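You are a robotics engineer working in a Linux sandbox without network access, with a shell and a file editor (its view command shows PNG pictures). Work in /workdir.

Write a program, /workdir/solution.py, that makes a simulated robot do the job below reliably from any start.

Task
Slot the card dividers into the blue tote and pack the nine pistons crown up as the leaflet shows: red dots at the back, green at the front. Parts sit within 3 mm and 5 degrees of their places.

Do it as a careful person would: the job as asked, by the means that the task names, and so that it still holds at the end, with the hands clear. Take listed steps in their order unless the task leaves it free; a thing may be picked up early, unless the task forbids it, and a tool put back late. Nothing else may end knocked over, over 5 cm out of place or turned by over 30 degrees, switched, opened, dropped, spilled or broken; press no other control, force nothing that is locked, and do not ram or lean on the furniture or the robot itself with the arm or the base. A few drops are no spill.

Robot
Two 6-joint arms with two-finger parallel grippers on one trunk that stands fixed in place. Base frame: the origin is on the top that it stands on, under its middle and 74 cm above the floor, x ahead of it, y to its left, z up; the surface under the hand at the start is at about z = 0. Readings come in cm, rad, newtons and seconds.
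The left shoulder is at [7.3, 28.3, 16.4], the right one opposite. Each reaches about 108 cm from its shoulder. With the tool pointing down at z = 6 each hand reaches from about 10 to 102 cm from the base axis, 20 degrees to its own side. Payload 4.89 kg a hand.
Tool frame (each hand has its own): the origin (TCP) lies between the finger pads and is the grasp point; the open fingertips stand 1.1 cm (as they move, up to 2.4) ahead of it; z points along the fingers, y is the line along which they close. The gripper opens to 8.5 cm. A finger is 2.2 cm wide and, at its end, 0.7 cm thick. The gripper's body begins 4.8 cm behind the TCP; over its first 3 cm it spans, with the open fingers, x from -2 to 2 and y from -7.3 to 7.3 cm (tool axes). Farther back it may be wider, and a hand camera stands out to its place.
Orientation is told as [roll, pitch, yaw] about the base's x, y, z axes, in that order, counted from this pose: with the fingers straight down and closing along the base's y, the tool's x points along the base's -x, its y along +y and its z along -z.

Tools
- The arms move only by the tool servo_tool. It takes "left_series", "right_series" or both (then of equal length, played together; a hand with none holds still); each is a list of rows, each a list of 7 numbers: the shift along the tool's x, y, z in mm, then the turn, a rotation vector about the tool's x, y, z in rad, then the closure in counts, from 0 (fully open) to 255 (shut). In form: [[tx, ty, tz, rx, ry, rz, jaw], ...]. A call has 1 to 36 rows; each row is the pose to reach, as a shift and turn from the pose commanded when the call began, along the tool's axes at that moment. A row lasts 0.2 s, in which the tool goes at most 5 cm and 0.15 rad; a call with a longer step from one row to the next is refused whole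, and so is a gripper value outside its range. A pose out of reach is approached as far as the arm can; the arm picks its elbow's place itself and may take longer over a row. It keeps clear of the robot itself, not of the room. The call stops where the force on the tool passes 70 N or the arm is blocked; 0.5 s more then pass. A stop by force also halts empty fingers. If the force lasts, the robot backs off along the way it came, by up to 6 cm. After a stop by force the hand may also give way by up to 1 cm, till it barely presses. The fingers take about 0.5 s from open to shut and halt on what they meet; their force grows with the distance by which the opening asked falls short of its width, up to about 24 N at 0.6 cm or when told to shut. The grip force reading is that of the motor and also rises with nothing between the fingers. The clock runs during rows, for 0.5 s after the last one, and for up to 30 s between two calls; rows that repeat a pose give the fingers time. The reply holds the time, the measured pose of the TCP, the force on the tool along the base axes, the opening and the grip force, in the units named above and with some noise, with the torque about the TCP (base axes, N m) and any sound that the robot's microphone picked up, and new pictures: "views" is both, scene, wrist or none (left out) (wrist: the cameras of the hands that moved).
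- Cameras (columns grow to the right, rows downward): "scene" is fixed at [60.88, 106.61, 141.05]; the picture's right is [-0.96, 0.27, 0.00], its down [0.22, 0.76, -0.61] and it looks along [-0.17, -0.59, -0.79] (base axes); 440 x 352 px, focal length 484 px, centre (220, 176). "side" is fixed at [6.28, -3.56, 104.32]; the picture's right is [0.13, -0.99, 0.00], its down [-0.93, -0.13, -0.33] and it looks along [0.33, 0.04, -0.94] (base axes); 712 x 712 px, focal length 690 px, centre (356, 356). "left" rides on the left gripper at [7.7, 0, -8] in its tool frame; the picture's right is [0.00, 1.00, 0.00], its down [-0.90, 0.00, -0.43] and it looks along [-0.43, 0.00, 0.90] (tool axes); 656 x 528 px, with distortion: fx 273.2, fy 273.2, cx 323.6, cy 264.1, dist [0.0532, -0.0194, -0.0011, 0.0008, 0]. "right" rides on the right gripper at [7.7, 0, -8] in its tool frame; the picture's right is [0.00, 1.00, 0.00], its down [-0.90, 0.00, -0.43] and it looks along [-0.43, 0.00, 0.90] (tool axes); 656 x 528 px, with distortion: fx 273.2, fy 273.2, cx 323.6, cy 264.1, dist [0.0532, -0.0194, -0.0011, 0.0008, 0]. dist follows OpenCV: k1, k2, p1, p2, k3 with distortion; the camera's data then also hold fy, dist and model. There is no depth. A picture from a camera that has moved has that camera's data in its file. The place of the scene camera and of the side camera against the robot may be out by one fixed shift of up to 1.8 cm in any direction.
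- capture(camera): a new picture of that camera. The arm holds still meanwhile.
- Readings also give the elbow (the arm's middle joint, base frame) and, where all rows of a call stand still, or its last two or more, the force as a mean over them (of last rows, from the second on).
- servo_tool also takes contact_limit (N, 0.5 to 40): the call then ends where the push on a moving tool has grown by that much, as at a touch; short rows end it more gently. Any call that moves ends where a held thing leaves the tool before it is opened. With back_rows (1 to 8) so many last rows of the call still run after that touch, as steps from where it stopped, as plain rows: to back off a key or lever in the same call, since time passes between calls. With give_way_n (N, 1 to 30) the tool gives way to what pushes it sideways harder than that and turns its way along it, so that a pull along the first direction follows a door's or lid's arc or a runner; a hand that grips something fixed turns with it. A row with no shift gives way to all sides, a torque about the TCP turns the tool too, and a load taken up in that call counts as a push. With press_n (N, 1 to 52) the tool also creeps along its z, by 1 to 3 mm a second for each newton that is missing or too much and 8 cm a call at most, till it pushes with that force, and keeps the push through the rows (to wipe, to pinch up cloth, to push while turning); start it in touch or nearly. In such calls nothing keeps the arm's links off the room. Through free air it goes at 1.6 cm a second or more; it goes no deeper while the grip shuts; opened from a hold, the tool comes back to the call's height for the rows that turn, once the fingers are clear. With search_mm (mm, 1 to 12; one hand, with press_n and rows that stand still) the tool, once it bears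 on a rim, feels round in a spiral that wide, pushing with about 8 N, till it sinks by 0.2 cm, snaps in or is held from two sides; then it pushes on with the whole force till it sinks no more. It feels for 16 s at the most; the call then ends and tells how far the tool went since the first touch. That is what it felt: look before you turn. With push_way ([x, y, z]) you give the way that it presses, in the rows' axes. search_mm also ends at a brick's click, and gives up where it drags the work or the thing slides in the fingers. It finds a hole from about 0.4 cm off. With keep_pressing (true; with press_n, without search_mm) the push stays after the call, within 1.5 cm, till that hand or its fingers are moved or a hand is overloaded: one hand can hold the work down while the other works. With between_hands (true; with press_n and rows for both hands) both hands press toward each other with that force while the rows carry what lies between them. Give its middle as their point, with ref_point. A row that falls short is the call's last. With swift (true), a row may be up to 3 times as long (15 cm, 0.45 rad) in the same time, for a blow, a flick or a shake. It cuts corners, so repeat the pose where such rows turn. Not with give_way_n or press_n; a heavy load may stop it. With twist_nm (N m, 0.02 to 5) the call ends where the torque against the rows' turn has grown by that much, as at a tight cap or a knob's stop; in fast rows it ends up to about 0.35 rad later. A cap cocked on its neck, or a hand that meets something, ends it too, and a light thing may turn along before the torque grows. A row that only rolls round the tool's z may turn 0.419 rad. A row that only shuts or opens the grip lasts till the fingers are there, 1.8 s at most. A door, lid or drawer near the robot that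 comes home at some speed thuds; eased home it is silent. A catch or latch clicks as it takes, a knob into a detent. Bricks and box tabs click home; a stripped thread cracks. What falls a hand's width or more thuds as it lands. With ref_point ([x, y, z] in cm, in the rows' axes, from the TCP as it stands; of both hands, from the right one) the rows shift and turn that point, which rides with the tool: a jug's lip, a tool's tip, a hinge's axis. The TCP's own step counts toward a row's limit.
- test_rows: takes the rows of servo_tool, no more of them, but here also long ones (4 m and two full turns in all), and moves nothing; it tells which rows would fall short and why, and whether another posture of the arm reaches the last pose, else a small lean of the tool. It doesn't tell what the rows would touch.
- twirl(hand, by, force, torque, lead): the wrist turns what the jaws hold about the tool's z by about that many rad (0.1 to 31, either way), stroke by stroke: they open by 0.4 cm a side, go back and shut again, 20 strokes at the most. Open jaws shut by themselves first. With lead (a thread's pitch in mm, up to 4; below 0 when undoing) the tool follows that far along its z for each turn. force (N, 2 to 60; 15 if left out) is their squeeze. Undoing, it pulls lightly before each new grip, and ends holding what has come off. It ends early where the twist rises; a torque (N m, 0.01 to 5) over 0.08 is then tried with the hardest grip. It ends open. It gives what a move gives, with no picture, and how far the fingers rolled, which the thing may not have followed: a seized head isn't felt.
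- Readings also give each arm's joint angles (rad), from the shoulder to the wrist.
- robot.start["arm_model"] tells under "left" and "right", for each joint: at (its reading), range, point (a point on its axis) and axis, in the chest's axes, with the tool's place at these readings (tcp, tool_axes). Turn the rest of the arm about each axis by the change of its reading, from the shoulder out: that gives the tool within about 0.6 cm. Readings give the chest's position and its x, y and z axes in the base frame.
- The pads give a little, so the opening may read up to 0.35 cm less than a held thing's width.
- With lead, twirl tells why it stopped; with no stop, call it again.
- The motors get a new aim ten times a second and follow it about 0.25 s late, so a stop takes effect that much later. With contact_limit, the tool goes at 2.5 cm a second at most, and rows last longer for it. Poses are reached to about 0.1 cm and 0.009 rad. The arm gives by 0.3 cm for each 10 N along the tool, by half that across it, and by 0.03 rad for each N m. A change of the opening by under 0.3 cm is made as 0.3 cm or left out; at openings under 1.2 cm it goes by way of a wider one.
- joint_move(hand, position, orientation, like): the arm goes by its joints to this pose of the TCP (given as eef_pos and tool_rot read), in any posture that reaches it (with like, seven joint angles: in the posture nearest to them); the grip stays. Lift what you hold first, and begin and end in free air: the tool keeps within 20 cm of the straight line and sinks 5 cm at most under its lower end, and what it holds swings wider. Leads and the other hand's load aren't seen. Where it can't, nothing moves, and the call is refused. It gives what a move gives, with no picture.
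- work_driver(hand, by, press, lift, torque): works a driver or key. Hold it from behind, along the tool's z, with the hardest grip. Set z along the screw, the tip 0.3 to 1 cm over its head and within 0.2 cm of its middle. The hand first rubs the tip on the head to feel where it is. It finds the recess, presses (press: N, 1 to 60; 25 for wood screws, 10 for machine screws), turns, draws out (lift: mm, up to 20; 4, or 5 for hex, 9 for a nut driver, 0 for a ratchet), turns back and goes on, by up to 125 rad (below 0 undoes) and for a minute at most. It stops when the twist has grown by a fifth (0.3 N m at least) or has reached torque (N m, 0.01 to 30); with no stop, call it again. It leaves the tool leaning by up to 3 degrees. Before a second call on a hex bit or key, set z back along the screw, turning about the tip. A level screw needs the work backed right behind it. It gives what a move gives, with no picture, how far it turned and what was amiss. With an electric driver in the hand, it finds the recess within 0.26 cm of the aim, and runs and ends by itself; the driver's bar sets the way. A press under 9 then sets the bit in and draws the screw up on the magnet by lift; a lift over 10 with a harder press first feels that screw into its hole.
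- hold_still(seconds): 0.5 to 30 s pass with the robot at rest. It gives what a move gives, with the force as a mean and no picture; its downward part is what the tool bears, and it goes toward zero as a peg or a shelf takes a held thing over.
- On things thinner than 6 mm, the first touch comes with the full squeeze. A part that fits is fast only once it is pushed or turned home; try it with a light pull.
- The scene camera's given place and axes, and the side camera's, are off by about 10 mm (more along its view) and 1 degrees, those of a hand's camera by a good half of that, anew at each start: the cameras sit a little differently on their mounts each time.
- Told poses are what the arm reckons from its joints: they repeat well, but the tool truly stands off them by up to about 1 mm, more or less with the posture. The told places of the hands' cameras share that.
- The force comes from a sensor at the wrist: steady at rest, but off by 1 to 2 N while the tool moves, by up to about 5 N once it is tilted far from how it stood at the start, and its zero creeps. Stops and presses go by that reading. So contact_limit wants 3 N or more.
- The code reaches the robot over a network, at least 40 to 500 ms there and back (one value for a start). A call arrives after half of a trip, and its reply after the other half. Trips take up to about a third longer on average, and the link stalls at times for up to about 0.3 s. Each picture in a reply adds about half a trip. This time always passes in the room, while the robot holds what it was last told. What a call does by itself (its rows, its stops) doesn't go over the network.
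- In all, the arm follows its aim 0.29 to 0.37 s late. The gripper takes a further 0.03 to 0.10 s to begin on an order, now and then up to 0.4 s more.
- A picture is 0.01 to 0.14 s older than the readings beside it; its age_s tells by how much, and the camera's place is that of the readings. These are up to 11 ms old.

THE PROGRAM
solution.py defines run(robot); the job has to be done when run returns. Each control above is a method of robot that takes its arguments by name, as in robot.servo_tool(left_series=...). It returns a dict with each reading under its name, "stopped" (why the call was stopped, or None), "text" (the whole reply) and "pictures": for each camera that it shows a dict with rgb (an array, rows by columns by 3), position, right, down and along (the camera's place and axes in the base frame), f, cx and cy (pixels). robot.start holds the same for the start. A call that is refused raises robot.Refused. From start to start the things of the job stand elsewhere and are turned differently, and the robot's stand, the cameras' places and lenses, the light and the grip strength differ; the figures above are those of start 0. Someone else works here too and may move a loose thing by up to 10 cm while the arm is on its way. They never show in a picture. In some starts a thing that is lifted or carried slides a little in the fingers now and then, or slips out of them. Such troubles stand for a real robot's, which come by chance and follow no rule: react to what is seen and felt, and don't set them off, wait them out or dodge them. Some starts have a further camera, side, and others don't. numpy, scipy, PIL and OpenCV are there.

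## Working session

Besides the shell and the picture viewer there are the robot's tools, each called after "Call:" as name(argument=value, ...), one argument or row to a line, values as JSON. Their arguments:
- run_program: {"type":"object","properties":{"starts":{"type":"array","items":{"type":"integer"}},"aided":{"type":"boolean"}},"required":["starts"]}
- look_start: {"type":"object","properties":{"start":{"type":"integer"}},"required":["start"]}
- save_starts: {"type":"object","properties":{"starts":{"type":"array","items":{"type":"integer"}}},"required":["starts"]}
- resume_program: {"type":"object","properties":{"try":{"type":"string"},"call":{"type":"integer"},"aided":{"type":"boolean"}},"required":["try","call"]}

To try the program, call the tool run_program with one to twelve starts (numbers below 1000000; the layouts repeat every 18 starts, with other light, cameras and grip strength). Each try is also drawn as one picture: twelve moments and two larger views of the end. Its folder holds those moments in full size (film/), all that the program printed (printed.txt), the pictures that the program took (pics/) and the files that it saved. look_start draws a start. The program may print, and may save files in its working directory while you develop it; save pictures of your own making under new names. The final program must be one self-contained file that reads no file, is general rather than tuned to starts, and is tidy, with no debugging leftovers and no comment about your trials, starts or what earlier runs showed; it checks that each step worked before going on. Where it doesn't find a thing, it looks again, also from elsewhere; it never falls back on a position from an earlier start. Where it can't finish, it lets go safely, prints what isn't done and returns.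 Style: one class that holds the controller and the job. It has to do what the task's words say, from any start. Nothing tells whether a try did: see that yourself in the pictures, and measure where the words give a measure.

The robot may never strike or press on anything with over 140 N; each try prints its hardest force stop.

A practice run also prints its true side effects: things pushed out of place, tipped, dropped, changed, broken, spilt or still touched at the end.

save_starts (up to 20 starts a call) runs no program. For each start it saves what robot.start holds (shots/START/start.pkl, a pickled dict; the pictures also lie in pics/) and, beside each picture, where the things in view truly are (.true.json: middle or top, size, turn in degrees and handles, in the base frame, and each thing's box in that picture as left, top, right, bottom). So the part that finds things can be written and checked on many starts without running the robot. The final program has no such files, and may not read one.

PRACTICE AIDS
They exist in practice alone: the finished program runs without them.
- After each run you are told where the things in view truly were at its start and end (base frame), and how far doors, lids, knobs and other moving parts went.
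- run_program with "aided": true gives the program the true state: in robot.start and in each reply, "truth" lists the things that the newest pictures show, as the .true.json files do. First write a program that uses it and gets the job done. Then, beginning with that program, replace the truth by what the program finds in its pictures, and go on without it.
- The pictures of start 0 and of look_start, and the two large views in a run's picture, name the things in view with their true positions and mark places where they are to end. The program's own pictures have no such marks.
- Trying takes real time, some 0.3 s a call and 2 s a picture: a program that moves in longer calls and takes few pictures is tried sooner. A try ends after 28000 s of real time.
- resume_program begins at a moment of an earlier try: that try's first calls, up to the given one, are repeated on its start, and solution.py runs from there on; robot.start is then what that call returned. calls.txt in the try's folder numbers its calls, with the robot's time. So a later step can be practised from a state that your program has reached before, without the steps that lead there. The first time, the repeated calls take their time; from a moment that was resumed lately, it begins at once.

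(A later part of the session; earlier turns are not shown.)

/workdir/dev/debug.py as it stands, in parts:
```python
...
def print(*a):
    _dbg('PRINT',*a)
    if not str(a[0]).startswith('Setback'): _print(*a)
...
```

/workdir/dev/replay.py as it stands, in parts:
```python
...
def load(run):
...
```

```bash
cd /workdir && sed -n 740,1120p dev/main.py
```

```text
    def ring_contrast(self, view, poses):
        """How clearly three dark rings show on pistons whose middle ring has these poses."""
        axes = Rotation.from_euler("xyz", poses[:, 3:]).as_matrix()[:, :, 2]
        sideways = np.cross(axes, view.camera[:3, 3] - poses[:, :3])
        sideways /= np.linalg.norm(sideways, axis=1, keepdims=True)
        arc = np.linspace(-0.9, 0.9, 7)[:, None, None, None]
        points = (poses[:, :3] + np.arange(-3, 4)[:, None, None] * RING_PITCH / 2 * axes
                  + PISTON_RADIUS * (np.cos(arc) * np.cross(sideways, axes) + np.sin(arc) * sideways))
        shade = self.sample(view.shade, self.project(view, points.reshape(-1, 3))).reshape(7, 7, -1)
        dips = np.minimum(shade[:, :-1:2], shade[:, 2::2]) - shade[:, 1::2]
        return np.maximum(np.tanh(dips / 0.08).mean(axis=(0, 1)), 0.0)

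    def mouth_contrast(self, view, poses):
        """How clearly a skirt's bright, level edge shows round a dark hollow at these places."""
        points = poses[:, None, None, :3] + np.multiply.outer([SKIRT_RADIUS, SKIRT_RADIUS - 0.35],
                                                              CIRCLE[::2])
        edge, hollow = self.sample(view.shade, self.project(view, points.reshape(-1, 3))).reshape(
            points.shape[:3]).transpose(1, 0, 2)
        return np.maximum(np.tanh((edge - hollow) / 0.25).mean(axis=1), 0.0)

    def shows_dot(self, views, crown):
        """Above 0 if a crown at this pose bears a coloured dot in the pictures that face it."""
        frame, evidence = matrix(crown), 0.0
        for view in views:
            sight = view.camera[:3, 3] - crown[:3]
            pixels = self.project(view, transform(frame, 0.6 * DOT_SHAPE))
            coloured = max(self.sample(self.mask(view, colour), pixels).mean() for colour in ROWS)
            evidence += max(0.0, sight @ frame[:3, 2] / np.linalg.norm(sight)) * (coloured - 0.4)
        return evidence

    def busyness(self, views, points):
        """How much fine grey detail most of the pictures show round each point."""
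        details = []
        for view in views:
            lines = cv2.morphologyEx(cv2.GaussianBlur(view.shade, (0, 0), 0.7), cv2.MORPH_BLACKHAT,
                                     np.ones((5, 5)))
            grey = (view.hsv[..., 1] < 0.3) & (view.hsv[..., 2] > 40)
            pixels = self.project(view, points)
            detail = self.sample(cv2.blur(np.minimum(lines, 0.15) * grey, (21, 21)), pixels)
            details.append(detail * self.in_picture(view, pixels))
        return np.sort(details, axis=0)[-2]

    def see_fallen(self, views, place):
        """A piston near the place that is not yet known, by its rings or its skirt; else None."""
        def unknown(points):
            fresh = (points[:, 2] > 0.8) & (points[:, 2] < 9) & (self.headroom(points) > 2)
            rings = [transform(matrix(p.pose), [0, 0, -RING_DEPTH]) for p in self.pistons]
            for ring in rings + [self.in_tote(*cell, RIM_Z)[:3] for cell in self.packed]:
                fresh &= np.linalg.norm(points - ring, axis=1) > 4
            return fresh

        def scoring(contrast):
            return lambda poses: unknown(poses[:, :3]) * np.mean(
                [contrast(view, poses) for view in views], axis=0)

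        spots = self.random.uniform([-14, -14, 1], [14, 14, 8], (200000, 3)) + [*place[:2], 0]
        spots = spots[np.argsort(-self.busyness(views, spots) * unknown(spots))[:8000]].repeat(8, axis=0)
        tilts = np.pi / 2 * np.minimum(1.0, self.random.uniform(0, 1.8, len(spots)) ** 2)
        seeds = np.c_[spots + self.random.normal(0, 0.4, spots.shape), 0 * tilts, tilts,
                      self.random.uniform(-np.pi, np.pi, len(spots))]
        ring, ringed = self.search(scoring(self.ring_contrast), seeds, [0.6, 0.6, 0.6, 0.15, 0.15, 0.15])
        if ringed > 0.5:
            crowns = [np.r_[ring[:3] + RING_DEPTH * axis, 0.0, np.arccos(axis[2]),
                            np.arctan2(axis[1], axis[0])]
                      for axis in np.outer((1, -1), matrix(ring)[:3, 2])]
            return max(crowns, key=lambda crown: self.shows_dot(views, crown))
        seeds[:, 2] = PISTON_HEIGHT + FLOOR_Z * (self.off_tote(seeds) < 0)
        mouth, hollow = self.search(scoring(self.mouth_contrast), seeds[::3], [0.4, 0.4, 0.1, 0, 0, 0])
        return np.r_[mouth[:3] - [0, 0, PISTON_HEIGHT], 0.0, np.pi, 0.0] if hollow > 0.5 else None

    def views_round(self, place):
        """Close pictures of a place on the table from three sides."""
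        inward = self.hub(0.0)[:2] - place[:2]
        inward /= max(np.linalg.norm(inward), 1.0)
        views = []
        for turn in (2.1, 0.0, -2.1):
            yaws = self.heading(place) + turn + np.array([0, 0.4, -0.4])
            poses = [level(place[:2] + shift * inward - 4 * bearing(yaw), 15.0, yaw)
                     for shift in (0, 5, 10, 16) for yaw in yaws]
            if self.go_to_any(poses, WIDE_OPEN) is not None:
                views.append(self.look())
        return views

    def pistons_missing(self):
        return len(CELLS) - len(self.packed) - len(self.pistons)

    def look_for_pistons(self, place):
        """Find anew the pistons round a place, whether they stand or lie."""
        views = self.views_round(place)
        if len(views) < 2:
            return
        self.pistons = [p for p in self.pistons if np.linalg.norm(p.pose[:2] - place[:2]) > 12]
        for view in views:
            self.note_pistons(view)
        for _ in range(min(3, self.pistons_missing())):
            crown = self.see_fallen(views, place)
            if crown is None:
                break
            self.pistons.append(SimpleNamespace(colour=None, pose=crown, cell=None))

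    def odd_places(self, views):
        """The places on the table that look least bare although nothing is known to be there."""
        spots = np.array(list(product(range(0, 68), range(-62, 58), [PISTON_RADIUS])))
        spots = spots[self.clearance(spots) > 2.2]
        spots, places = spots[np.argsort(-self.busyness(views, spots))], []
        while len(spots) and len(places) < 3:
            places.append(spots[0])
            spots = spots[np.linalg.norm(spots - spots[0], axis=1) > 12]
        return places

    def note_rest(self, view):
        """Note where the dividers stand outside the tote."""
        for points in self.blobs(view, "card", CARD_REST_Z, 3.4, beside_tote=True):
            middle, length, width, yaw = self.box(points)
            if 2 * CARD_HALF - 2 < length < 2 * CARD_HALF + 3 and width < 15:
                if self.rest is None or (np.abs((middle - self.rest[:2]) @ matrix(self.rest)[:2, :2])
                                         > [1.5, REST_HALF - width / 2]).any():
                    self.rest = level(middle, 0.0, yaw)
                return

    def note_leaflet(self, views):
        """Note the leaflet's foot and right side, from the lowest of the totes printed on it."""
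        seen = []
        for view in views:
            for points in self.blobs(view, "print", 2.0, 6.0, beside_tote=True):
                points = points[(points[:, 0] > self.tote[0] + RIM_HALF + 4)
                                & (np.abs(points[:, 1] - self.tote[1]) < 38)]
                if len(points) > 100:
                    foot = np.percentile(points[:, 0], 0.5)
                    sides = points[points[:, 0] < foot + 4, 1]
                    if np.ptp(sides) > 28:
                        seen.append([foot - 2.0, sides.min() - 2.5])
        if seen:
            self.leaflet = np.min(seen, axis=0)

    def note_edges(self, view):
        """Note how far bare table is seen behind the stand and to its right."""
        for axis, strip in enumerate((np.arange(-30, -9), np.arange(22, 50))):
            for _ in range(40):
                spots = np.zeros((len(strip), 3))
                spots[:, axis], spots[:, 1 - axis] = self.edges[axis] - 1.0, strip
                pixels = self.project(view, spots)
                bare = self.in_picture(view, pixels) & (self.sample(view.hsv[..., 1], pixels) < 0.055)
                if bare.mean() < 0.6:
                    break
                self.edges[axis] -= 0.5

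    def survey(self):
        """Look over the whole table for all that stands on it; return the pictures."""
        self.pistons = [p for p in self.pistons if p.colour is None or p.cell]
        views = []
        for view in self.overviews():
            if not self.fit_tote(view) and self.spot_tote(view):
                self.fit_tote(view)
            self.note_edges(view)
            self.note_pistons(view)
            self.note_rest(view)
            views.append(view)
        self.note_leaflet(views)
        return views

    def see_dividers(self, view):
        """The dividers that stand in the rest, and whether their notches point up."""
        found = []
        tint = self.tint(view, "card")
        for points in self.blobs(view, "card", CARD_REST_Z, 0.8, beside_tote=True):
            middle, length, width, yaw = self.box(points)
            if abs(length - 2 * CARD_HALF) > 1.5 or width > 3.5:
                continue
            across = bearing(yaw + np.pi / 2)
            across *= np.sign((middle - view.camera[:2, 3]) @ across)
            guess = level(middle + across * (width - CARD_THICK) / 2, CARD_REST_Z, yaw)
            pose, _, share = self.fit(view, CARD_SHAPE, "card", guess, [1, 1, 0, 0.02, 0, 0.1], 5)
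            if share < 0.4:
                continue

            def edge_tint(places):
                pixels = self.project(view, transform(matrix(pose), [[x, 0, 0] for x in places]))
                return self.sample(tint, pixels)

            plain = np.median(edge_tint(np.linspace(-7, 7, 29)))
            dips = [edge_tint(np.linspace(-0.5, 0.5, 21) + x).min() for x in (-CELL / 2, CELL / 2)]
            found.append(SimpleNamespace(pose=pose, notches_up=max(dips) < 0.72 * plain))
        return found

    def card_match(self, view, mask, poses):
        """How well the outlines of dividers whose middles have these poses fit a mask."""
        along, face, up = Rotation.from_euler("xyz", poses[:, 3:]).as_matrix().transpose(2, 0, 1)
        out = np.cross(along, poses[:, :3] - view.camera[:3, 3])
        out /= np.linalg.norm(out, axis=1, keepdims=True)
        edge = sum(size / 2 * axis * np.sign((axis * out).sum(axis=1, keepdims=True))
                   for size, axis in ((CARD_HEIGHT, up), (CARD_THICK, face)))
        rim = [(x * along + side * edge, side * out) for x in np.linspace(-8.5, 8.5, 5)
               for side in (-1, 1)]
        rim += [(end * CARD_HALF * along + side * edge, end * along)
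                for end in (-1, 1) for side in (-0.5, 0.5)]
        points = poses[:, :3] + [[at - 0.15 * normal, at + 0.2 * normal] for at, normal in rim]
        inner, outer = self.sample(mask, self.project(view, points.reshape(-1, 3))).reshape(
            points.shape[:3]).mean(axis=0)
        return inner - 0.6 * outer

    def see_loose_dividers(self, views, place):
        """The dividers round a place that are in no slot, whether they stand or lie.

        Each one is given as the frame of its middle, with z towards the notches.
        """
        masks = [self.mask(view, "card") for view in views]
        known, found = [matrix(self.slot(k)) for k in range(len(self.slotted))], []
        spots = self.random.uniform([-15, -15, 0], [15, 15, 6], (200000, 3)) + [*place[:2], 0]
        while len(self.slotted) + len(found) < len(SLOTS):
            for (view, mask), frame in product(zip(views, masks), known):
                hull = cv2.convexHull(np.int32(self.project(view, transform(frame, CARD_SHAPE)).round()))
                cover = cv2.dilate(cv2.fillPoly(np.zeros_like(mask), [hull], 1), np.ones((5, 5)))
                mask[cover * mask > 0] = 0.3
            soft = [cv2.GaussianBlur(mask, (0, 0), 1.2) for mask in masks]
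            inside = sum(self.sample(mask, self.project(view, spots)) for view, mask in zip(views, soft))
            seeds = np.c_[spots[np.argsort(-inside)[:1500]].repeat(30, axis=0),
                          self.random.uniform(-1, 1, (45000, 3)) * [np.pi / 2, 0.3, np.pi / 2]]
            pose, score = self.search(lambda poses: np.mean(
                [self.card_match(view, mask, poses) for view, mask in zip(views, soft)], axis=0),
                seeds, [1.5, 1.5, 0.6, 0.3, 0.06, 0.1])
            if score < 0.45:
                break
            frames = [matrix(pose), matrix(chain(pose, [0, 0, 0, np.pi, 0, 0]))]
            notches = [[x + dx, 0, 1.2] for x in (-CELL / 2, CELL / 2) for dx in np.linspace(-0.4, 0.4, 9)]
            found.append(min(frames, key=lambda frame: sum(
                self.sample(self.tint(view, "card"), self.project(view, transform(frame, notches)))
                .reshape(2, -1).min(axis=1).sum() for view in views)))
            known = [found[-1] @ matrix(level((0, 0), CARD_HEIGHT / 2))]
        return found

    # ------------------------------------------------------------------ handling

    def holding(self):
        return self.held is not None and abs(self.opening() - self.held.width) < 0.2

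    def fit_held(self, view, spread):
        """The pose in the hand that fits the held part's outline."""
        held = self.held
        pose, matched, _ = self.fit(view, held.shape, held.colour, held.pose, spread, 14, view.hand)
        if not self.holding() or len(matched) < 28:
            raise RuntimeError("the part is not between the fingers as it should be")
        return pose

    def hand_for(self, goal):
        """The hand's pose that puts the held part at the goal."""
        return pose_of(matrix(goal) @ np.linalg.inv(matrix(self.held.pose)))

    def grip(self, part, shape, colour, width):
        """Shut the fingers on the part at this pose."""
        self.work_jaw(*([0.0] if width < 1 else [width + 0.4, width - 1.2]))
        sits = pose_of(np.linalg.inv(matrix(self.pose())) @ matrix(part))
        self.held = SimpleNamespace(pose=sits, shape=shape, colour=colour, width=width,
                                    taken_at=self.pose())
        if not self.holding():
            raise RuntimeError("the fingers did not close on the part")

    def take(self, part, shape, colour, width):
        """Grip the part, and see that it sits well in the fingers; return that picture."""
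        self.grip(part, shape, colour, width)
        self.held.pose[1] = 0.0
        view = self.look()
        try:
            self.held.pose = self.fit_held(view, [0.5, 0.1, 0, 0, 0, 0.01 if width < 1 else 0])
        except RuntimeError:
            self.drop_attempt()
            raise
        return view

    def let_go(self, opening):
        self.work_jaw(opening)
        self.held = None
        self.go(self.raised(CARRY_Z))

    def drop_attempt(self):
        """Open the fingers, and remember to look for the part round here."""
        self.lost_at = self.pose()
        self.let_go(self.held.width + 1.3)

    def put_back(self):
        """Set the held part down where it was taken."""
        self.travel(self.held.taken_at, hover=CARRY_Z)
        self.feel(self.held.taken_at, step=0.3)
        self.drop_attempt()

    def seat(self, goal):
        """Feel the held part down to the goal; return by how much it stays above it."""
        seated = self.hand_for(goal)
        for force in (TOUCH, 2 * TOUCH):
            self.feel(seated - [0, 0, 0.4, 0, 0, 0], step=0.15, force=force)
            proud = self.pose()[2] - seated[2]
            if not 0.1 < proud < 0.8:
                break
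        return proud

    def recover(self):
        """After a mishap: rise clear, with the part if it is still in the fingers."""
        self.state = self.robot.hold_still(seconds=0.5)
        if self.held is not None and not self.holding():
            self.drop_attempt()
        card = self.held and self.held.colour == "card"
        self.go(self.raised(CARD_CARRY_Z + 0.3 - self.held.pose[2] if card else CARRY_Z))

    # ------------------------------------------------------------------ dividers

    def pick_divider(self):
        notches_up = SLOTS[len(self.slotted)][0]
        if self.rest is None:
            self.survey()
            raise RuntimeError("no divider was in sight")
        self.travel(*(level(self.rest[:2] + ahead * bearing(self.rest[5]), 16.0, self.rest[5])
                      for ahead in (2, 5, 8, 11)), opening=WIDE_OPEN)
        dividers = [d.pose for d in self.see_dividers(self.look()) if d.notches_up == notches_up]
        if not dividers:
            self.lost_at = self.rest
            raise RuntimeError("no divider of that kind stands in the rest")
        card = min(dividers, key=self.off_tote)

        def grasp():
            return chain(level(card, card[2], card[5]), CARD_GRASP)

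        self.use(self.hand_with_room([self.raised(CARRY_Z, grasp()), grasp()]))
        self.travel(self.raised(CARD_CARRY_Z, grasp()), opening=1.8)
        card, matched, _ = self.fit(self.look(), CARD_SHAPE, "card", card,
                                    [0.3, 0.3, 0, 0.02, 0, 0.03], 8)
        if len(matched) < 40 or self.feel(grasp(), step=0.3):
            self.lost_at = card
            raise RuntimeError("the divider is no longer where it was")
        self.take(card, CARD_SHAPE, "card", CARD_THICK)
        self.go(self.raised(CARD_CARRY_Z))

    @staticmethod
    def scoop(card, along, lean, bite, opening, shove):
        """Poses that take a divider by its faces, at the edge towards its frame's z.

        If it lies flatter than the hand leans, one finger first slips under that edge and
        raises it about the other one. Returns the poses and that of the edge at the end.
        """
        slope = np.arctan2(-card[2, 1], card[2, 2])
        side, swing = np.sign(slope), max(0.0, abs(slope) - lean)
        poses = []
        for share, push, depth in ((0, -0.3, -2.0), (0, -0.3, bite), (0.05, 0.15, bite),
                                   (0.35, 0.3, bite), (0.7, 0.3, bite), (1, 0.0, min(2.6, 3 * bite))):
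            left = (1 - share) * swing
            edge = chain(pose_of(card) + (share > 0) * shove, level((0, 0), -CARD_HEIGHT / 2),
                         [0, 0, 0, side * share * swing, 0, 0], level((0, 0), CARD_HEIGHT))
            aside = min((opening - CARD_THICK) / 2 + push, CARD_HEIGHT * np.sin(left))
            poses.append(chain(edge, [0, 0, 0, side * left, 0, 0],
                               level((along, -side * aside), tip_ahead(opening) - depth)))
        return poses, edge

    def scoops(self, card, others):
        """Costs, openings, poses and final edges of the ways to take a divider by this edge."""
        boxes = self.shells() + [(other, CARD_BOX) for other in others]
        flat = abs(card[2, 1]) > 0.6
        onward = level(-card[:2, 2] / np.linalg.norm(card[:2, 2]), 0.0)
        far_edge = transform(card, [[x, 0, -CARD_HEIGHT / 2] for x in np.arange(-9, 9.1, 0.3)])
        backed = [way for way in np.arange(0.0, 6.0, 0.2) if self.clearance(
            far_edge + way * onward[:3] + [0, 0, 0.25], boxes=boxes).min() < 0]
        for flip, along, lean, bite, opening in product(
                (0.0, np.pi), np.arange(-6.0, 6.1, 1.0) if flat else np.arange(-9.0, 9.1, 1.0),
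                np.arange(0.2, 1.0, 0.15), (0.45, 0.65, 0.9), (2.2, 3.0) if flat else (1.4, 2.2)):
            shove = (backed[0] + 0.3 if backed else 2.5) if flat and lean < LIFTING_LEAN else 0.0
            poses, edge = self.scoop(card @ matrix(level((0, 0), 0.0, flip)), along, lean, bite,
                                     opening, shove * onward)
            if not all(self.within_reach(pose, self.hand) for pose in (poses[0], poses[-1])):
                continue
            skin = hand_skin(opening)
            entry = np.vstack([transform(matrix(pose), skin) for pose in poses[:2]])
            later = np.vstack([transform(matrix(pose), skin) for pose in poses[3:]])
            room = min(self.clearance(entry, boxes=boxes + [(card, CARD_BOX)]).min() + 0.1,
                       self.clearance(later, boxes=boxes).min(), entry[:, 2].min(), later[:, 2].min())
            if room > 0.1:
                yield (0.1 * abs(along + 1) - 3 * lean - 2 * (shove == 0) - 0.6 * bite - 3 * min(room, 0.3),
                       opening, poses, edge)

    def astray(self, card):
        """Above 1 if a divider with this frame does not stand in a slot of the rest."""
        if self.rest is None:
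            return np.inf
        local = np.linalg.inv(matrix(self.rest)) @ card
```

```bash
cd /workdir && sed -n 1120,1501p dev/main.py
```

```text
        local = np.linalg.inv(matrix(self.rest)) @ card
        return max(abs(local[1, 3]) / REST_HALF, abs(local[1, 0]) / 0.15, abs(local[2, 1]) / 0.7,
                   abs(local[2, 3] + CARD_HEIGHT / 2 - CARD_REST_Z) / 0.5)

    def retrieve_divider(self):
        """Look for a divider that has gone astray, and take it from where it stands or lies."""
        place, number = self.lost_at, len(self.slotted)
        self.use(self.hand_near(place))
        views = self.views_round(place)
        self.fit_tote(views[0])
        cards = sorted(self.see_loose_dividers(views, place), key=self.astray, reverse=True)
        if not cards or self.astray(cards[0]) < 1:
            self.lost_at = None
            if len(cards) + number < len(SLOTS):
                self.survey()
            return
        card = cards[0] @ matrix([0, 0, 0, 0.0 if SLOTS[number][0] else np.pi, 0, 0])
        self.lost_at = pose_of(card)
        if np.linalg.norm(transform(card, [0, 0, CARD_HEIGHT / 2]) - self.slot(number)[:3]) < 0.3:
            self.slotted.append(SLOTS[number])
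            self.lost_at = None
            return
        options = sorted(self.scoops(card, cards[1:]), key=lambda option: option[0])
        if card[2, 2] < -0.4 or not options:
            raise RuntimeError("no finger gets under the divider's edge")
        self.set_jaw(options[0][1])
        start = self.travel(*(option[2][0] for option in options[:20]), hover=CARRY_Z)
        _, opening, poses, edge = next(option for option in options if option[2][0] is start)
        self.set_jaw(opening)
        if self.feel(start, step=0.4) or self.feel(*poses[1:], step=0.1):
            raise RuntimeError("a finger met something on its way to the divider")
        self.take(edge, CARD_SHAPE, "card", CARD_THICK)
        self.lost_at = None
        self.go(self.pose() + level((0, 0), 7.0))

    def square_divider(self, turn):
        """Stand the held divider on a wall of the tote, so that it sits true in the fingers."""
        def above_walls():
            walls = [self.in_tote(*(WALL_HALF * bearing(turn + side)), CARD_CARRY_Z + 0.3, turn)
                     for side in (np.pi / 2, -np.pi / 2)]
            for wall in walls:
                wall[5] = self.heading(wall) + wrap(wall[5] - self.heading(wall), np.pi)
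            walls.sort(key=lambda wall: np.linalg.norm(wall[:2] - self.pose()[:2]))
            return [self.hand_for(wall) for wall in walls]

        view, above = self.view_tote(above_walls)
        self.held.pose = self.fit_held(view, [0.5, 0.1, 0, 0, 0, 0.01])
        above = min(above_walls(), key=lambda pose: np.linalg.norm(pose - above))
        touched = self.feel(above - [0, 0, 3.5, 0, 0, 0], step=0.15, force=2 * TOUCH)
        card = chain(self.pose(), self.held.pose)
        if not touched or not self.holding():
            raise RuntimeError("the divider did not come to stand on the tote's wall")
        card[2], card[4] = RIM_Z + CARD_HEIGHT, 0.0
        if np.linalg.norm(chain(card, CARD_GRASP)[:3] - self.pose()[:3]) > 0.9:
            self.work_jaw(1.3)
            self.go(chain(card, CARD_GRASP))
            self.grip(card, CARD_SHAPE, "card", CARD_THICK)
        self.held.pose = pose_of(np.linalg.inv(matrix(self.pose())) @ matrix(card))
        self.go(self.pose() + [0, 0, 0.8, 0, 0, 0])
        return card[5]

    def slanted(self, goal, depth, inward, pitch):
        """The hand's pose with the divider's near lower corner this deep under the rim."""
        corner = np.array([-CARD_HALF, 0, -CARD_HEIGHT, 0, 0, 0])
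        shifted = corner + [inward, 0, RIM_Z - FLOOR_Z - depth, 0, pitch, 0]
        return self.hand_for(chain(goal, shifted, -corner))

    def slot_divider(self):
        """Put one end into its groove, bring the other end down, and push the divider home."""
        number = len(self.slotted)
        yaw = self.square_divider(0.0 if SLOTS[number][0] else np.pi / 2)

        def slot():
            goal = self.slot(number)
            goal[5] = yaw + wrap(goal[5] - yaw, np.pi)
            return goal

        view, _ = self.view_tote(lambda: [self.slanted(slot(), -1.0, 0.25, 0.0)])
        self.held.pose = self.fit_held(view, [0.5, 0.1, 0, 0, 0, 0.01])
        goal = slot()
        self.go(self.slanted(goal, -0.5, 0.25, -0.08))
        if (self.feel(self.slanted(goal, 0.8, 0.25, -0.08), self.slanted(goal, 0.8, 0.0, -0.08),
                      self.slanted(goal, 0.8, -0.08, 0.0), force=1.6 * TOUCH)
                or self.seat(goal - level(0.04 * bearing(goal[5]), 0.0)) > 0.25):
            raise RuntimeError("the divider jammed")
        self.let_go(1.6)
        view = self.look()
        self.fit_tote(view)
        found, matched, _ = self.fit(view, CARD_SHAPE, "card", slot(), [0.1, 0.2, 0, 0, 0, 0.02], 6)
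        if len(matched) < 30 or np.linalg.norm(found[:2] - slot()[:2]) > 0.3:
            self.lost_at = goal
            raise RuntimeError("the divider is not in its grooves")
        self.slotted.append(SLOTS[number])

    # ------------------------------------------------------------------- pistons

    def within_reach(self, pose, hand):
        return (abs(wrap(pose[5] - self.heading(pose, hand))) < 2.7 and self.has_room(pose, hand)
                and self.has_room(self.raised(CARRY_Z, pose), hand))

    def room_for_hand(self, pose, width, but=None):
        """The gap round a hand that opens and shuts on a piston in this pose."""
        points = transform(matrix(pose), np.r_[hand_outline(width + GRIP_GAP), hand_outline(width)])
        return min(self.clearance(points, but).min(), points[:, 2].min() + 0.1)

    @staticmethod
    def grip_width(piston, grasp):
        end_to_end = abs(matrix(piston.pose)[:3, 2] @ matrix(grasp)[:3, 1]) > 0.7
        return PISTON_HEIGHT if end_to_end else 2 * PISTON_RADIUS

    def top_grasps(self, piston, hand):
        """Costs and poses for taking a standing piston by the top of its flank."""
        for lean, yaw in product((0.0, 0.25, -0.25), np.arange(-np.pi, np.pi, np.pi / 12)):
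            tips = [*piston.pose[:2], piston.pose[2] - 1.2 + FINGER_HALF * abs(lean), 0, lean, yaw]
            yield (0.3 * abs(wrap(yaw - self.heading(self.tote, hand))) + 40 * abs(lean),
                   chain(tips, level((0, 0), tip_ahead(2 * PISTON_RADIUS))))

    @staticmethod
    def side_grasps(piston):
        """Costs and poses for taking a fallen piston.

        Across its flank, pitching the hand raises the crown; end to end, it can only be moved.
        """
        tilt = piston.pose[4]
        plumb = np.sin(tilt) < 0.2
        spins = np.arange(0, np.pi, np.pi / 12) if plumb else (0.0, 0.3, -0.3)
        for spin, flip, pitch, (depth, back) in product(spins, (0, np.pi), np.linspace(*PITCH_RANGE, 7),
                                                        ((1.7, 0.7), (0.7, 1.5))):
            swing = PITCH_RANGE[1] - pitch if flip else pitch - PITCH_RANGE[0]
            yield (4 * max(0.0, min(tilt, np.pi / 2) - 0.2 - swing) + 3 * abs(spin) * (not plumb)
                   + 0.5 * abs(pitch) + 3 * back,
                   chain(piston.pose, [0, 0, -depth, 0, -tilt, spin], [0, 0, 0, 0, pitch, flip],
                         level((0, 0), back)))
        if abs(tilt - np.pi / 2) < 0.6:
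            for spin, flip, height in product((0.0, 0.35, -0.35), (1, -1), (1.7, 2.9)):
                yield (6.5 + abs(spin) + height,
                       chain(piston.pose, [0, 0, -PISTON_HEIGHT / 2, 0, -np.pi / 2, spin],
                             level((0, 0), height, flip * np.pi / 2)))

    def grasps(self, piston, hand):
        """Poses in which this hand has room to take the piston, the best first."""
        options = []
        for cost, grasp in self.top_grasps(piston, hand) if piston.colour else self.side_grasps(piston):
            if self.within_reach(grasp, hand):
                room = self.room_for_hand(grasp, self.grip_width(piston, grasp), piston)
                berth = self.clearance(transform(matrix(grasp), [CAMERA]))[0]
                if room > 0.15:
                    options.append((cost - min(room, 1.0) - 0.3 * min(berth, 7.0), grasp))
        return [pose for _, pose in sorted(options, key=lambda option: option[0])]

    def choose_piston(self, colours):
        """The piston to take next, with the hand and the grasps for it; None if there is none."""
        for colour in colours:
            options = []
            for piston, hand in product([p for p in self.pistons if p.colour == colour], SIDE):
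                xy, grasps = piston.pose[:2], self.grasps(piston, hand)
                failures = sum(hand == h and np.linalg.norm(xy - at) < 3 for h, at in self.barred)
                crowded = np.linalg.norm(xy - self.base[hand] * [1, -1]) < 28
                if grasps and failures < 2:
                    rank = (failures, colour and abs(grasps[0][4]) > 0.1, crowded, hand != self.hand,
                            self.off_tote(xy))
                    options.append((rank, (piston, hand, grasps)))
            if options:
                return min(options, key=lambda option: option[0])[1]
        return None

    def find_next_piston(self):
        """Choose a fallen piston or one for the row that is due, looking ever wider for it."""
        due = [colour for colour, x in ROWS.items() if sum(c[0] == x for c in self.packed) < 3]
        if self.lost_at is not None and self.pistons_missing() > 0:
            self.look_for_pistons(self.lost_at)
        self.lost_at = None
        choice = self.choose_piston([None, due[0]])
        if choice is None:
            views = self.survey()
            for place in [None, *self.odd_places(views), self.tote]:
                if place is not None and self.pistons_missing() > 0:
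                    self.use(self.hand_near(place))
                    self.look_for_pistons(place)
                choice = self.choose_piston([None, due[0]])
                if choice is not None:
                    break
        choice = choice or self.choose_piston(due)
        if choice is None:
            raise RuntimeError("no piston is in sight where a hand can take it")
        return choice

    def pick_piston(self):
        piston, hand, grasps = self.find_next_piston()
        self.use(hand)
        self.barred.append((hand, piston.pose[:2]))
        grasp = self.travel(*grasps, opening=2 * PISTON_RADIUS + GRIP_GAP, hover=CARRY_Z)
        self.barred.pop()
        width = self.grip_width(piston, grasp)
        self.set_jaw(width + GRIP_GAP)
        self.pistons = [p for p in self.pistons if p is not piston]
        self.lost_at = piston.pose
        if piston.colour:
            seen = [p for p in self.note_pistons(self.look()) if p.colour == piston.colour
                    and np.linalg.norm(p.pose[:2] - piston.pose[:2]) < 1]
            if not seen:
                raise RuntimeError(f"the {piston.colour} piston is no longer where it was")
            self.pistons = [p for p in self.pistons if p is not seen[0]]
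            grasp[:2] += seen[0].pose[:2] - piston.pose[:2]
        if self.feel(grasp, step=0.4):
            raise RuntimeError("a finger met something on its way down")
        if piston.colour:
            view = self.take(level(seen[0].pose, piston.pose[2], grasp[5]), DOT_SHAPE,
                             piston.colour, width)
            self.held.bias = self.fit_held(view, DOT_PLAY) - self.held.pose
        else:
            self.grip(piston.pose, None, None, width)
        self.lost_at = None
        self.go(self.raised(CARRY_Z))

    def bare_spots(self, radius):
        """Places on the table with this much room round them, the nearest to the hand first."""
        disc = np.vstack([share * radius * CIRCLE for share in (0.4, 0.7, 1.0)])
        spots = [np.array(xy) for xy in product(np.arange(20, 62, 4), np.arange(-44, 45, 4))
                 if self.clearance(disc + [*xy, 1.0]).min() > 0]
        return sorted(spots, key=lambda xy: np.linalg.norm(xy - self.pose()[:2]))

    def stand_piston(self):
        """Stand a fallen piston up on bare table, or else lay it where that can be done next."""
        axis, width = matrix(self.held.pose)[:3, 2], self.held.width
        end_to_end = width == PISTON_HEIGHT
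        upright = -np.arctan2(axis[0], axis[2])         # the pitch that would put the crown up
        for quarters in (0, 1, 2):
            wanted = upright - quarters * np.sign(upright) * np.pi / 2
            pitch = 0.0 if end_to_end else np.clip(wanted, *PITCH_RANGE)
            if abs(wanted - pitch) < SETTLING_TILT:
                break
        slant = matrix([0, 0, 0, 0, pitch, 0]) @ matrix(self.held.pose)
        z = -transform(slant, PISTON_SHAPE)[:, 2].min()

        def suits(pose):
            later = [np.array([*pose[:3], 0.0, end, pose[5] + end_to_end * np.pi / 2])
                     for end in PITCH_RANGE if quarters or end_to_end]
            return all(self.within_reach(p, self.hand) and self.room_for_hand(p, width) > 0.5
                       for p in [pose] + later)

        here = self.pose()
        poses = [np.array([*xy, z, 0.0, pitch, here[5] + turn])
                 for xy in self.bare_spots(6.5) for turn in np.arange(-np.pi, np.pi, np.pi / 6)]
        poses.sort(key=lambda pose: np.linalg.norm(pose[:2] - here[:2]) + 4 * abs(pose[5] - here[5]))
        pose = self.travel(*islice(filter(suits, poses), 20), hover=CARRY_Z)
        self.feel(pose - [0, 0, 0.5, 0, 0, 0], step=0.3)
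        self.work_jaw(width + 0.2, width + 0.8)
        self.drop_attempt()

    def pack_piston(self):
        colour = self.held.colour
        free = [cell for cell in CELLS if cell[0] == ROWS[colour] and cell not in self.packed
                and cell not in [p.cell for p in self.pistons]]
        free.sort(key=lambda cell: -np.linalg.norm(self.in_tote(*cell)[:2] - self.held.taken_at[:2]))
        if not free:
            raise RuntimeError(f"no cell is free for the {colour} piston")

        def places():
            goals = [self.in_tote(*cell, FLOOR_Z + PISTON_HEIGHT, np.pi / 4) for cell in free]
            for goal in goals:
                goal[5] = self.heading(goal) + wrap(goal[5] - self.heading(goal), np.pi / 2)
            return goals

        def lookouts():
            return [self.looking_in(self.raised(CARRY_Z, self.hand_for(goal))) for goal in places()]

        if not self.holding():
            raise RuntimeError("the piston slipped out of the fingers")
        view, above = self.view_tote(lookouts)
        choice = np.argmin(np.linalg.norm(np.array(lookouts()) - above, axis=1))
        cell, goal = free[choice], places()[choice]
        self.held.pose = self.fit_held(view, DOT_PLAY) - self.held.bias
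        self.go(self.raised(CARRY_Z, self.hand_for(goal)))
        for shift in ((0, 0), (0.25, 0), (0, 0.25), (-0.25, 0), (0, -0.25)):
            self.go(self.hand_for(goal) + level(shift, RIM_Z - FLOOR_Z + 1.8))
            if self.seat(goal + level(shift, 0.0)) < 1.0:
                break
        else:
            raise RuntimeError("the piston jammed")
        self.work_jaw(2 * PISTON_RADIUS + 0.15)
        self.let_go(6.5)
        view = self.look()
        self.fit_tote(view)
        self.note_pistons(view)
        if cell not in self.packed:
            self.lost_at = goal
            raise RuntimeError("the piston is not in its cell")

    # ----------------------------------------------------------------------- job

    def centre_piston(self, cell, offset):
        """Nudge a piston to the middle of its cell, between fingers that nearly shut on it."""
        poses = [self.in_tote(*cell, RIM_Z + 0.5 + tip_ahead(2 * PISTON_RADIUS), (k + 0.5) * np.pi / 2)
                 for k in range(4)]
        poses = [pose for pose in poses
                 if abs(offset @ bearing(pose[5])) <= 0.72 * np.linalg.norm(offset)]
        poses.sort(key=lambda pose: abs(wrap(pose[5] - self.heading(pose))))
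        if not self.feel(self.travel(*poses, opening=7.0, hover=CARRY_Z), step=0.4):
            self.work_jaw(*(2 * PISTON_RADIUS + gap for gap in (0.8, 0.45, 0.1, 1.2)))
        self.go(self.raised(CARRY_Z))

    def inspect(self):
        """See from two sides that each piston stands low and true in its cell; centre any other."""
        offsets = {cell: [] for cell in CELLS}
        for side in (1, -1):
            view, _ = self.view_tote(lambda: [
                level(self.tote[:2] + 4 * bearing(yaw), 23.0, yaw)
                for yaw in self.heading(self.tote) + side * np.array([1.5, 2.0, 1.0, 2.5, 0.5, 0.0])])
            for piston in self.see_pistons(view):
                if piston.cell and piston.cell[0] == ROWS[piston.colour]:
                    offsets[piston.cell].append(piston.pose[:2] - self.in_tote(*piston.cell)[:2])
        self.packed = {cell for cell, seen in offsets.items()
                       if seen and np.ptp(seen, axis=0).max() < 0.35}
        if len(self.packed) < len(CELLS):
            self.lost_at = self.tote
            raise RuntimeError("not every cell holds its piston")
        astray = [cell for cell in CELLS if np.linalg.norm(np.mean(offsets[cell], axis=0)) > 0.2]
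        self.inspections += 1
        self.done = not astray or self.inspections > 3
        for cell in astray if not self.done else []:
            self.centre_piston(cell, np.mean(offsets[cell], axis=0))

    def next_step(self):
        """The step that the job needs now; None when it is done."""
        if not self.mounts:
            return self.calibrate
        if not self.front_known:
            return self.find_front
        if len(self.slotted) < len(SLOTS):
            if self.held:
                return self.slot_divider
            return self.pick_divider if self.lost_at is None else self.retrieve_divider
        if self.held:
            return self.pack_piston if self.held.colour else self.stand_piston
        if len(self.packed) < len(CELLS):
            return self.pick_piston
        return None if self.done else self.inspect

    def attempt(self, step):
        """Take a step; tell whether it worked."""
        try:
            step()
        except (RuntimeError, self.robot.Refused) as trouble:
            print(f"Setback: {trouble}.")
            return False
        return True

    def clear_the_way(self):
        for self.hand in SIDE:
            self.go(self.raised(SURVEY_Z))
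        self.park()
        self.hand = "left"

    def withdraw(self):
        self.travel(self.hub(SURVEY_Z), opening=None if self.held else WIDE_OPEN)

    def run(self):
        setbacks = 0 if self.attempt(self.clear_the_way) else MOST_SETBACKS
        for _ in range(MOST_STEPS):
            step, placed = self.next_step(), len(self.slotted) + len(self.packed)
            if step is None or setbacks >= MOST_SETBACKS:
                break
            if not self.attempt(step):
                setbacks += 1
                self.attempt(self.recover)
                if self.held and setbacks % 4 == 0:
                    self.attempt(self.put_back)
            elif len(self.slotted) + len(self.packed) > placed:
                setbacks = 0
        if self.held:
            self.attempt(self.put_back)
        self.attempt(self.withdraw)
        if self.done:
            print("Done: four dividers are slotted and nine pistons are packed.")
        else:
            print(f"Not done: {len(SLOTS) - len(self.slotted)} of the dividers and "
                  f"{len(CELLS) - len(self.packed)} of the pistons are not in their places.")


def run(robot):
    TotePacker(robot).run()
```

```bash
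cd /workdir && cat dev/mk.py dev/debug.py dev/chk.py dev/show.sh dev/e31.py dev/mkm.py dev/cases.txt dev/ed.py; ls runs | tail -20
```

```text
# usage: mk.py [exp.py] [RUN CALL]   -> builds solution.py
import sys,pickle,base64,os,re,numpy as np
open('/workdir/solution.py','w').write('def run(robot):\n    print("BUILD FAILED")\n')
a=sys.argv[1:]; out=open('/workdir/dev/main.py').read()+open('/workdir/dev/debug.py').read()
exps=[x for x in a if x.endswith('.py')]; a=[x for x in a if not x.endswith('.py')]
if a:
    run,call='/workdir/runs/'+a[0],int(a[1])
    if os.path.exists(run+'/snaps.pkl'):
        sn=pickle.load(open(run+'/snaps.pkl','rb')); blob=sn[min([k for k in sn if k>=call] or [max(sn)])]
    else:
        T=open(run+'/debug.txt').read(); arr=lambda t:np.array(t.split(),float)
        L=[(int(m[1]),m[2]) for m in re.finditer(r'\[(\d+)\] (.*)',T) if int(m[1])<=call]
        mounts={m[1]:arr(m[2]) for n,l in L for m in [re.match(r'calibrate: (\w+) \[([^\]]*)\]',l)] if m}
        t=[arr(m[1]) for n,l in L for m in [re.match(r'view_tote: \[([^\]]*)\]',l)] if m][-1]
        e=[arr(m[1]) for n,l in L for m in [re.match(r'survey.*\[([^\]]*)\]$',l)] if m][-1]
        hand={'left':'right','right':'left'}[[l.split()[1] for n,l in L if l.startswith('park')][-1]]
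        log=pickle.load(open(run+'/log.pkl','rb')); jaw={'left':0,'right':0}
        for n,name,kw,r in log[:call]:
            if name=='servo_tool':
                for h in jaw:
                    if h+'_series' in kw: jaw[h]=kw[h+'_series'][-1][6]
        st=pickle.load(open('/workdir/shots/0/start.pkl','rb'))
        blob=pickle.dumps(dict(base={h:np.array(st['arm_model'][h]['point'][0][:2]) for h in jaw},jaw=jaw,hand=hand,mounts=mounts,edges=e,tote=np.array([t[0],t[1],0,0,0,t[2]]),pistons=[],rest=None,held=None,slotted=[],packed=set(),leaflet=None,lost_at=None,random=np.random.default_rng(0),barred=[],front_known=True,inspections=0,done=False))
    out+="\nimport base64 as _b\nSNAP=_pk.loads(_b.b64decode(%r)); CALL=%d\n"%(base64.b64encode(blob).decode(),call)
for e in exps: out+='\n'+open('/workdir/dev/'+e).read()
import ast; ast.parse(out); open('/workdir/solution.py','w').write(out)


# ---- development harness
_LOG=open('debug.txt','w'); _print=print
def _dbg(*a): _print(*a,file=_LOG,flush=True)
def print(*a):
    _dbg('PRINT',*a)
    if not str(a[0]).startswith('Setback'): _print(*a)
import pickle as _pk, time as _time, traceback as _tb
np.set_printoptions(precision=3, suppress=True, linewidth=200)
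class _Spy:
    def __init__(s, robot): s._r=robot; s.start=robot.start; s.Refused=robot.Refused; s.n=0; s.truth=robot.start.get('truth'); s.log=[]; s.snaps={}; s.P=None
    def __getattr__(s, name):
        def call(**kw):
            if s.P is not None and name!='test_rows': s.snaps[s.n]=_pk.dumps({k:v for k,v in s.P.__dict__.items() if k not in('robot','state')})
            r=getattr(s._r,name)(**kw); s.n+=1
            if name=='capture': s.truth=r.get('truth')
            if r.get('stopped') and 'as was asked' not in r['stopped']: _dbg('   !!',s.n,name,r['stopped'][:70],r['left_eef_pos'],r['right_eef_pos'])
            if name=='test_rows' and 'fall short' in r['text']: _dbg('   test',s.n,r['text'][:150])
            for k in r:
                if 'sound' in k or 'heard' in k: _dbg('   SOUND',s.n,k,r[k])
            s.log.append((s.n,name,kw if name!='test_rows' else None,{k:({c:{a:b for a,b in p.items() if a!='rgb'} for c,p in v.items()} if k=='pictures' else v) for k,v in r.items()}))
            return r
        return call
def _hook(name, after):
    if not hasattr(TotePacker,name): return
    f=getattr(TotePacker,name)
    def g(self,*a,**k):
        try: r=f(self,*a,**k)
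        except RuntimeError as e:
            _dbg('   [%d] %s raised %s'%(self.robot.n,name,e)); raise
        m=after(self,r,a)
        if m: _dbg('   [%d] %s:'%(self.robot.n,name),*m)
        return r
    setattr(TotePacker,name,g)
def _true_held(s,pose):
    if not s.robot.truth or s.held is None: return ''
    P=transform(matrix(s.pose())@matrix(pose),[[0,0,-1.7 if s.held.colour=='card' else -2.4]])[0]
    o=min(s.robot.truth,key=lambda o:np.linalg.norm(np.array(o['centre'])-P))
    return 'err',np.round(P-o['centre'],2),o['name'][:6],o['tilt']
_hook('calibrate',lambda s,r,a:(s.hand,s.mounts[s.hand],s.tote))
_hook('survey',lambda s,r,a:([(str(p.colour)[0],*np.round(p.pose[:2],1).tolist()) for p in s.pistons],s.rest,s.leaflet,s.edges))
_hook('find_front',lambda s,r,a:(s.tote,))
_hook('use',lambda s,r,a:None)
_hook('park',lambda s,r,a:(s.hand,))
_hook('view_tote',lambda s,r,a:(s.tote[[0,1,5]],))
_hook('square_divider',lambda s,r,a:(s.held.pose,))
_hook('see_dividers',lambda s,r,a:([(np.round(d.pose[[0,1,5]],2).tolist(),bool(d.notches_up)) for d in r],))
_hook('fit_held',lambda s,r,a:(s.hand,s.held.colour,r,s.opening(),*_true_held(s,r)))
_hook('feel',lambda s,r,a:(r,'short',np.round(s.pose()-s.unwound(a[-1]),3),s.state[s.hand+'_force']))
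_hook('see_fallen',lambda s,r,a:(r,))
_hook('odd_places',lambda s,r,a:([p[:2].tolist() for p in r],))
_hook('centre_piston',lambda s,r,a:('NUDGE',a))
_hook('search',lambda s,r,a:(r[0],round(r[1],2)))
_hook('look_for_pistons',lambda s,r,a:(a[0][:2],'missing',s.pistons_missing()))
_hook('stand_piston',lambda s,r,a:(s.lost_at,))
def _odd(s):
    return [(t['name'][:6],t['centre'],t['yaw'],t['tilt'],t['foot_top_z']) for t in (s.robot.truth or []) if ('card' in t['name'] or 'dot' in t['name']) and (min(t['tilt'],180-t['tilt'])>3 or t['foot_top_z'][0]>0.7 or ('dot' in t['name'] and t['tilt']>3))]
_hook('look',lambda s,r,a:('ODD',_odd(s)) if s.held is None and _odd(s) and _odd(s)!=s.__dict__.get('_o') and not s.__dict__.update(_o=_odd(s)) else None)
def run(robot):
    spy=_Spy(robot); t=_time.time()
    try:
        if 'SNAP' in globals():
            P=TotePacker.__new__(TotePacker); P.__dict__.update(SNAP); P.robot=spy; P.state=robot.start; spy.P=P; spy.n=CALL
            if 'left_eef_pos' not in P.state: P.state=robot.hold_still(seconds=0.5); spy.n+=1
        else: P=spy.P=TotePacker(spy)
        globals().get('experiment',TotePacker.run)(P)
    except Exception: _dbg(_tb.format_exc()); _print(_tb.format_exc()[-120:])
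    spy.snaps[spy.n]=_pk.dumps({k:v for k,v in P.__dict__.items() if k not in('robot','state')})
    _pk.dump(spy.log,open('log.pkl','wb')); _pk.dump(spy.snaps,open('snaps.pkl','wb'))
    hard=[l for x in spy.log for l in x[3].get('text','').split('\n') if 'hardest' in l][-1:]
    print('real time',round(_time.time()-t),'cpu',round(_time.process_time()),'calls',spy.n,hard)
_hook('see_loose_dividers',lambda s,r,a:('STRAY',[(np.round(F[:3,3],1).tolist(),round(np.degrees(np.arccos(F[2,2]))),round(s.astray(F),1)) for F in r],_odd(s)))
_hook('go_to_any',lambda s,r,a:(np.round(r,2),) if r is not None and abs(r[3])>0.2 else None)
# judge the end state from the last truth of an aided run, and list troubles
import sys,pickle,numpy as np,glob,re
def judge(T):
    g=lambda n:[t for t in T if n in t['name']]
    if not g('blue'): return 'no tote'
    t=g('blue')[0]; c=np.array(t['centre'][:2]); a=np.radians(t['yaw']+90); R=np.array([[np.cos(a),-np.sin(a)],[np.sin(a),np.cos(a)]])
    worst=0; n=0
    for p in g('dot'):
        l=(np.array(p['centre'][:2])-c)@R; x={'r':6.4,'y':0,'g':-6.4}[p['name'][0]]
        e=np.linalg.norm([l[0]-x,l[1]-6.4*np.clip(np.round(l[1]/6.4),-1,1),p['centre'][2]-2.8]); ok=e<0.36 and p['tilt']<5; n+=ok
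        if ok: worst=max(worst,e)
    m=0
    for p in g('card'):
        l=np.sort(np.abs((np.array(p['centre'][:2])-c)@R)); e=np.linalg.norm([l[0],l[1]-3.2,p['centre'][2]-2.1]); m+=e<0.3 and min(p['tilt'],180-p['tilt'])<5
    return f'cards {m} pistons {n} worst {worst:.2f}'
for d in sorted(sys.argv[1:],key=lambda d:int(d.split('start')[-1])):
    log=pickle.load(open(d+'/log.pkl','rb')); T=[r['truth'] for n,name,kw,r in log if name=='capture' and r.get('truth')]
    L=open(d+'/debug.txt').read().split('\n')
    print('==',d[5:],judge(T[-1]) if T else '', 'calls',len(log),'failed tests',sum(l.startswith('   test') for l in L))
    last=None
    for l in L:
        m=re.search(r'fit_held.*err \[([^\]]*)\]',l)
        if (l.startswith('PRINT') and 'real time' not in l and 'Done' not in l) or l.startswith('   !!') or 'ODD' in l or 'SOUND' in l or 'Error' in l or 'hardest' in l or 'INJECT' in l or 'see_fallen' in l or (m and max(abs(float(x)) for x in m[1].split())>0.3):
            s=l.strip().replace('PRINT ','')[:210]
            if s!=last: print('    ',s)
            last=s
for r in "$@"; do echo == ${r#runs/}; grep -v "search\|view_tote\|ODD\|feel: False\|fit_held\|real time\|park\|calibrate\|square_div" $r/debug.txt | sed 's/np.float64//g; s/see_loose_dividers: //; s/card d//g' | cut -c1-200; done
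def experiment(P):
    n=len(P.slotted); bad=0
    for _ in range(10):
        if len(P.slotted)>n or bad>=3: break
        if not P.attempt(P.next_step()): bad+=1; P.attempt(P.recover)
    _print('RESULT',len(P.slotted)-n,'setbacks',bad)
# usage: mkm.py exp.py RUN:CALL ...   -> solution.py that can resume any of these moments
import sys,pickle,base64,zlib,ast,numpy as np
open('/workdir/solution.py','w').write('def run(robot):\n    print("BUILD FAILED")\n')
out=open('/workdir/dev/main.py').read()+open('/workdir/dev/debug.py').read(); S=[]
for a in sys.argv[1:]:
    if a.endswith('.py'): out+='\n'+open('/workdir/dev/'+a).read(); continue
    run,call=a.split(':'); call=int(call); run='/workdir/runs/'+run
    sn=pickle.load(open(run+'/snaps.pkl','rb')); d=pickle.loads(sn[min([k for k in sn if k>=call] or [max(sn)])])
    d.pop('go',None); d.pop('_o',None)
    if d['rest'] is not None: d['rest'][2]=0
    r=[x[3] for x in pickle.load(open(run+'/log.pkl','rb')) if x[0]<=call and 'left_eef_pos' in x[3]][-1]
    S.append((r['left_eef_pos']+r['right_eef_pos'],call,d))
out+='''
import base64 as _b, zlib as _z
_S=_pk.loads(_z.decompress(_b.b64decode(%r)))
_run=run
def run(robot):
    global SNAP,CALL
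    st=robot.start if 'left_eef_pos' in robot.start else robot.hold_still(seconds=0.5)
    _,CALL,SNAP=min(_S,key=lambda s:np.linalg.norm(np.array(s[0])-np.r_[st['left_eef_pos'],st['right_eef_pos']]))
    SNAP={**TotePacker(SimpleNamespace(start={'arm_model':{h:{'point':[[6,42*s]]} for h,s in SIDE.items()}})).__dict__,**SNAP}
    _run(robot)
'''%base64.b64encode(zlib.compress(pickle.dumps(S))).decode()
ast.parse(out); open('/workdir/solution.py','w').write(out)
028_start33:99 028_start34:103 028_start35:75 028_start36:85 028_start38:123 028_start41:148 028_start44:94 028_start37:75 028_start39:76 028_start40:138 028_start42:80 028_start34:129 028_start33:143 028_start43:51
# tiny edit helper
class Ed:
    def __init__(e,f='/workdir/dev/main.py'): e.f=f; e.s=open(f).read()
    def rep(e,a,b,cnt=1):
        assert e.s.count(a)==cnt,(e.s.count(a),a); e.s=e.s.replace(a,b)
    def between(e,a,b,new):
        assert e.s.count(a)==1,(e.s.count(a),a)
        i=e.s.index(a); j=e.s.index(b,i) if b else len(e.s); e.s=e.s[:i]+new+e.s[j:]
    def save(e):
        import ast; ast.parse(e.s); open(e.f,'w').write(e.s)
028_start33
028_start34
028_start35
028_start36
028_start37
028_start38
028_start39
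028_start40
028_start41
028_start42
028_start43
028_start44
029_start34
030_start35
031_start36
032_start35
033_start44
034_start38
035_start35
036_start38
```

```bash
cd /workdir && cat > dev/t40.py <<'E'
# which things were ever shifted while no hand was near them?
import pickle,glob,numpy as np,collections
C=collections.Counter(); N=0
for d in sorted(glob.glob('runs/*')):
    try: log=pickle.load(open(d+'/log.pkl','rb'))
    except Exception: continue
    T=[r['truth'] for n,name,kw,r in log if name=='capture' and r.get('truth')]
    if len(T)<20: continue
    N+=1
    for key in ('blue','rest','leaflet'):
        P=np.array([t['centre'][:2] for x in T for t in x if key in t['name'] and 'card d' not in t['name'][:6] and 'dot' not in t['name']])
        if len(P) and np.ptp(P,axis=0).max()>0.8: print(d,key,np.ptp(P,axis=0))
print(N, {t['name'] for x in T for t in x})
E
python dev/t40.py
```

```text
runs/006_start0 blue [1.3 0.4]
runs/026_start19 leaflet [1.9 0.3]
57 {'divider rest', 'red-dot piston', 'green-dot piston', 'tote leaflet', 'blue piston tote', 'card divider', 'yellow-dot piston'}
```

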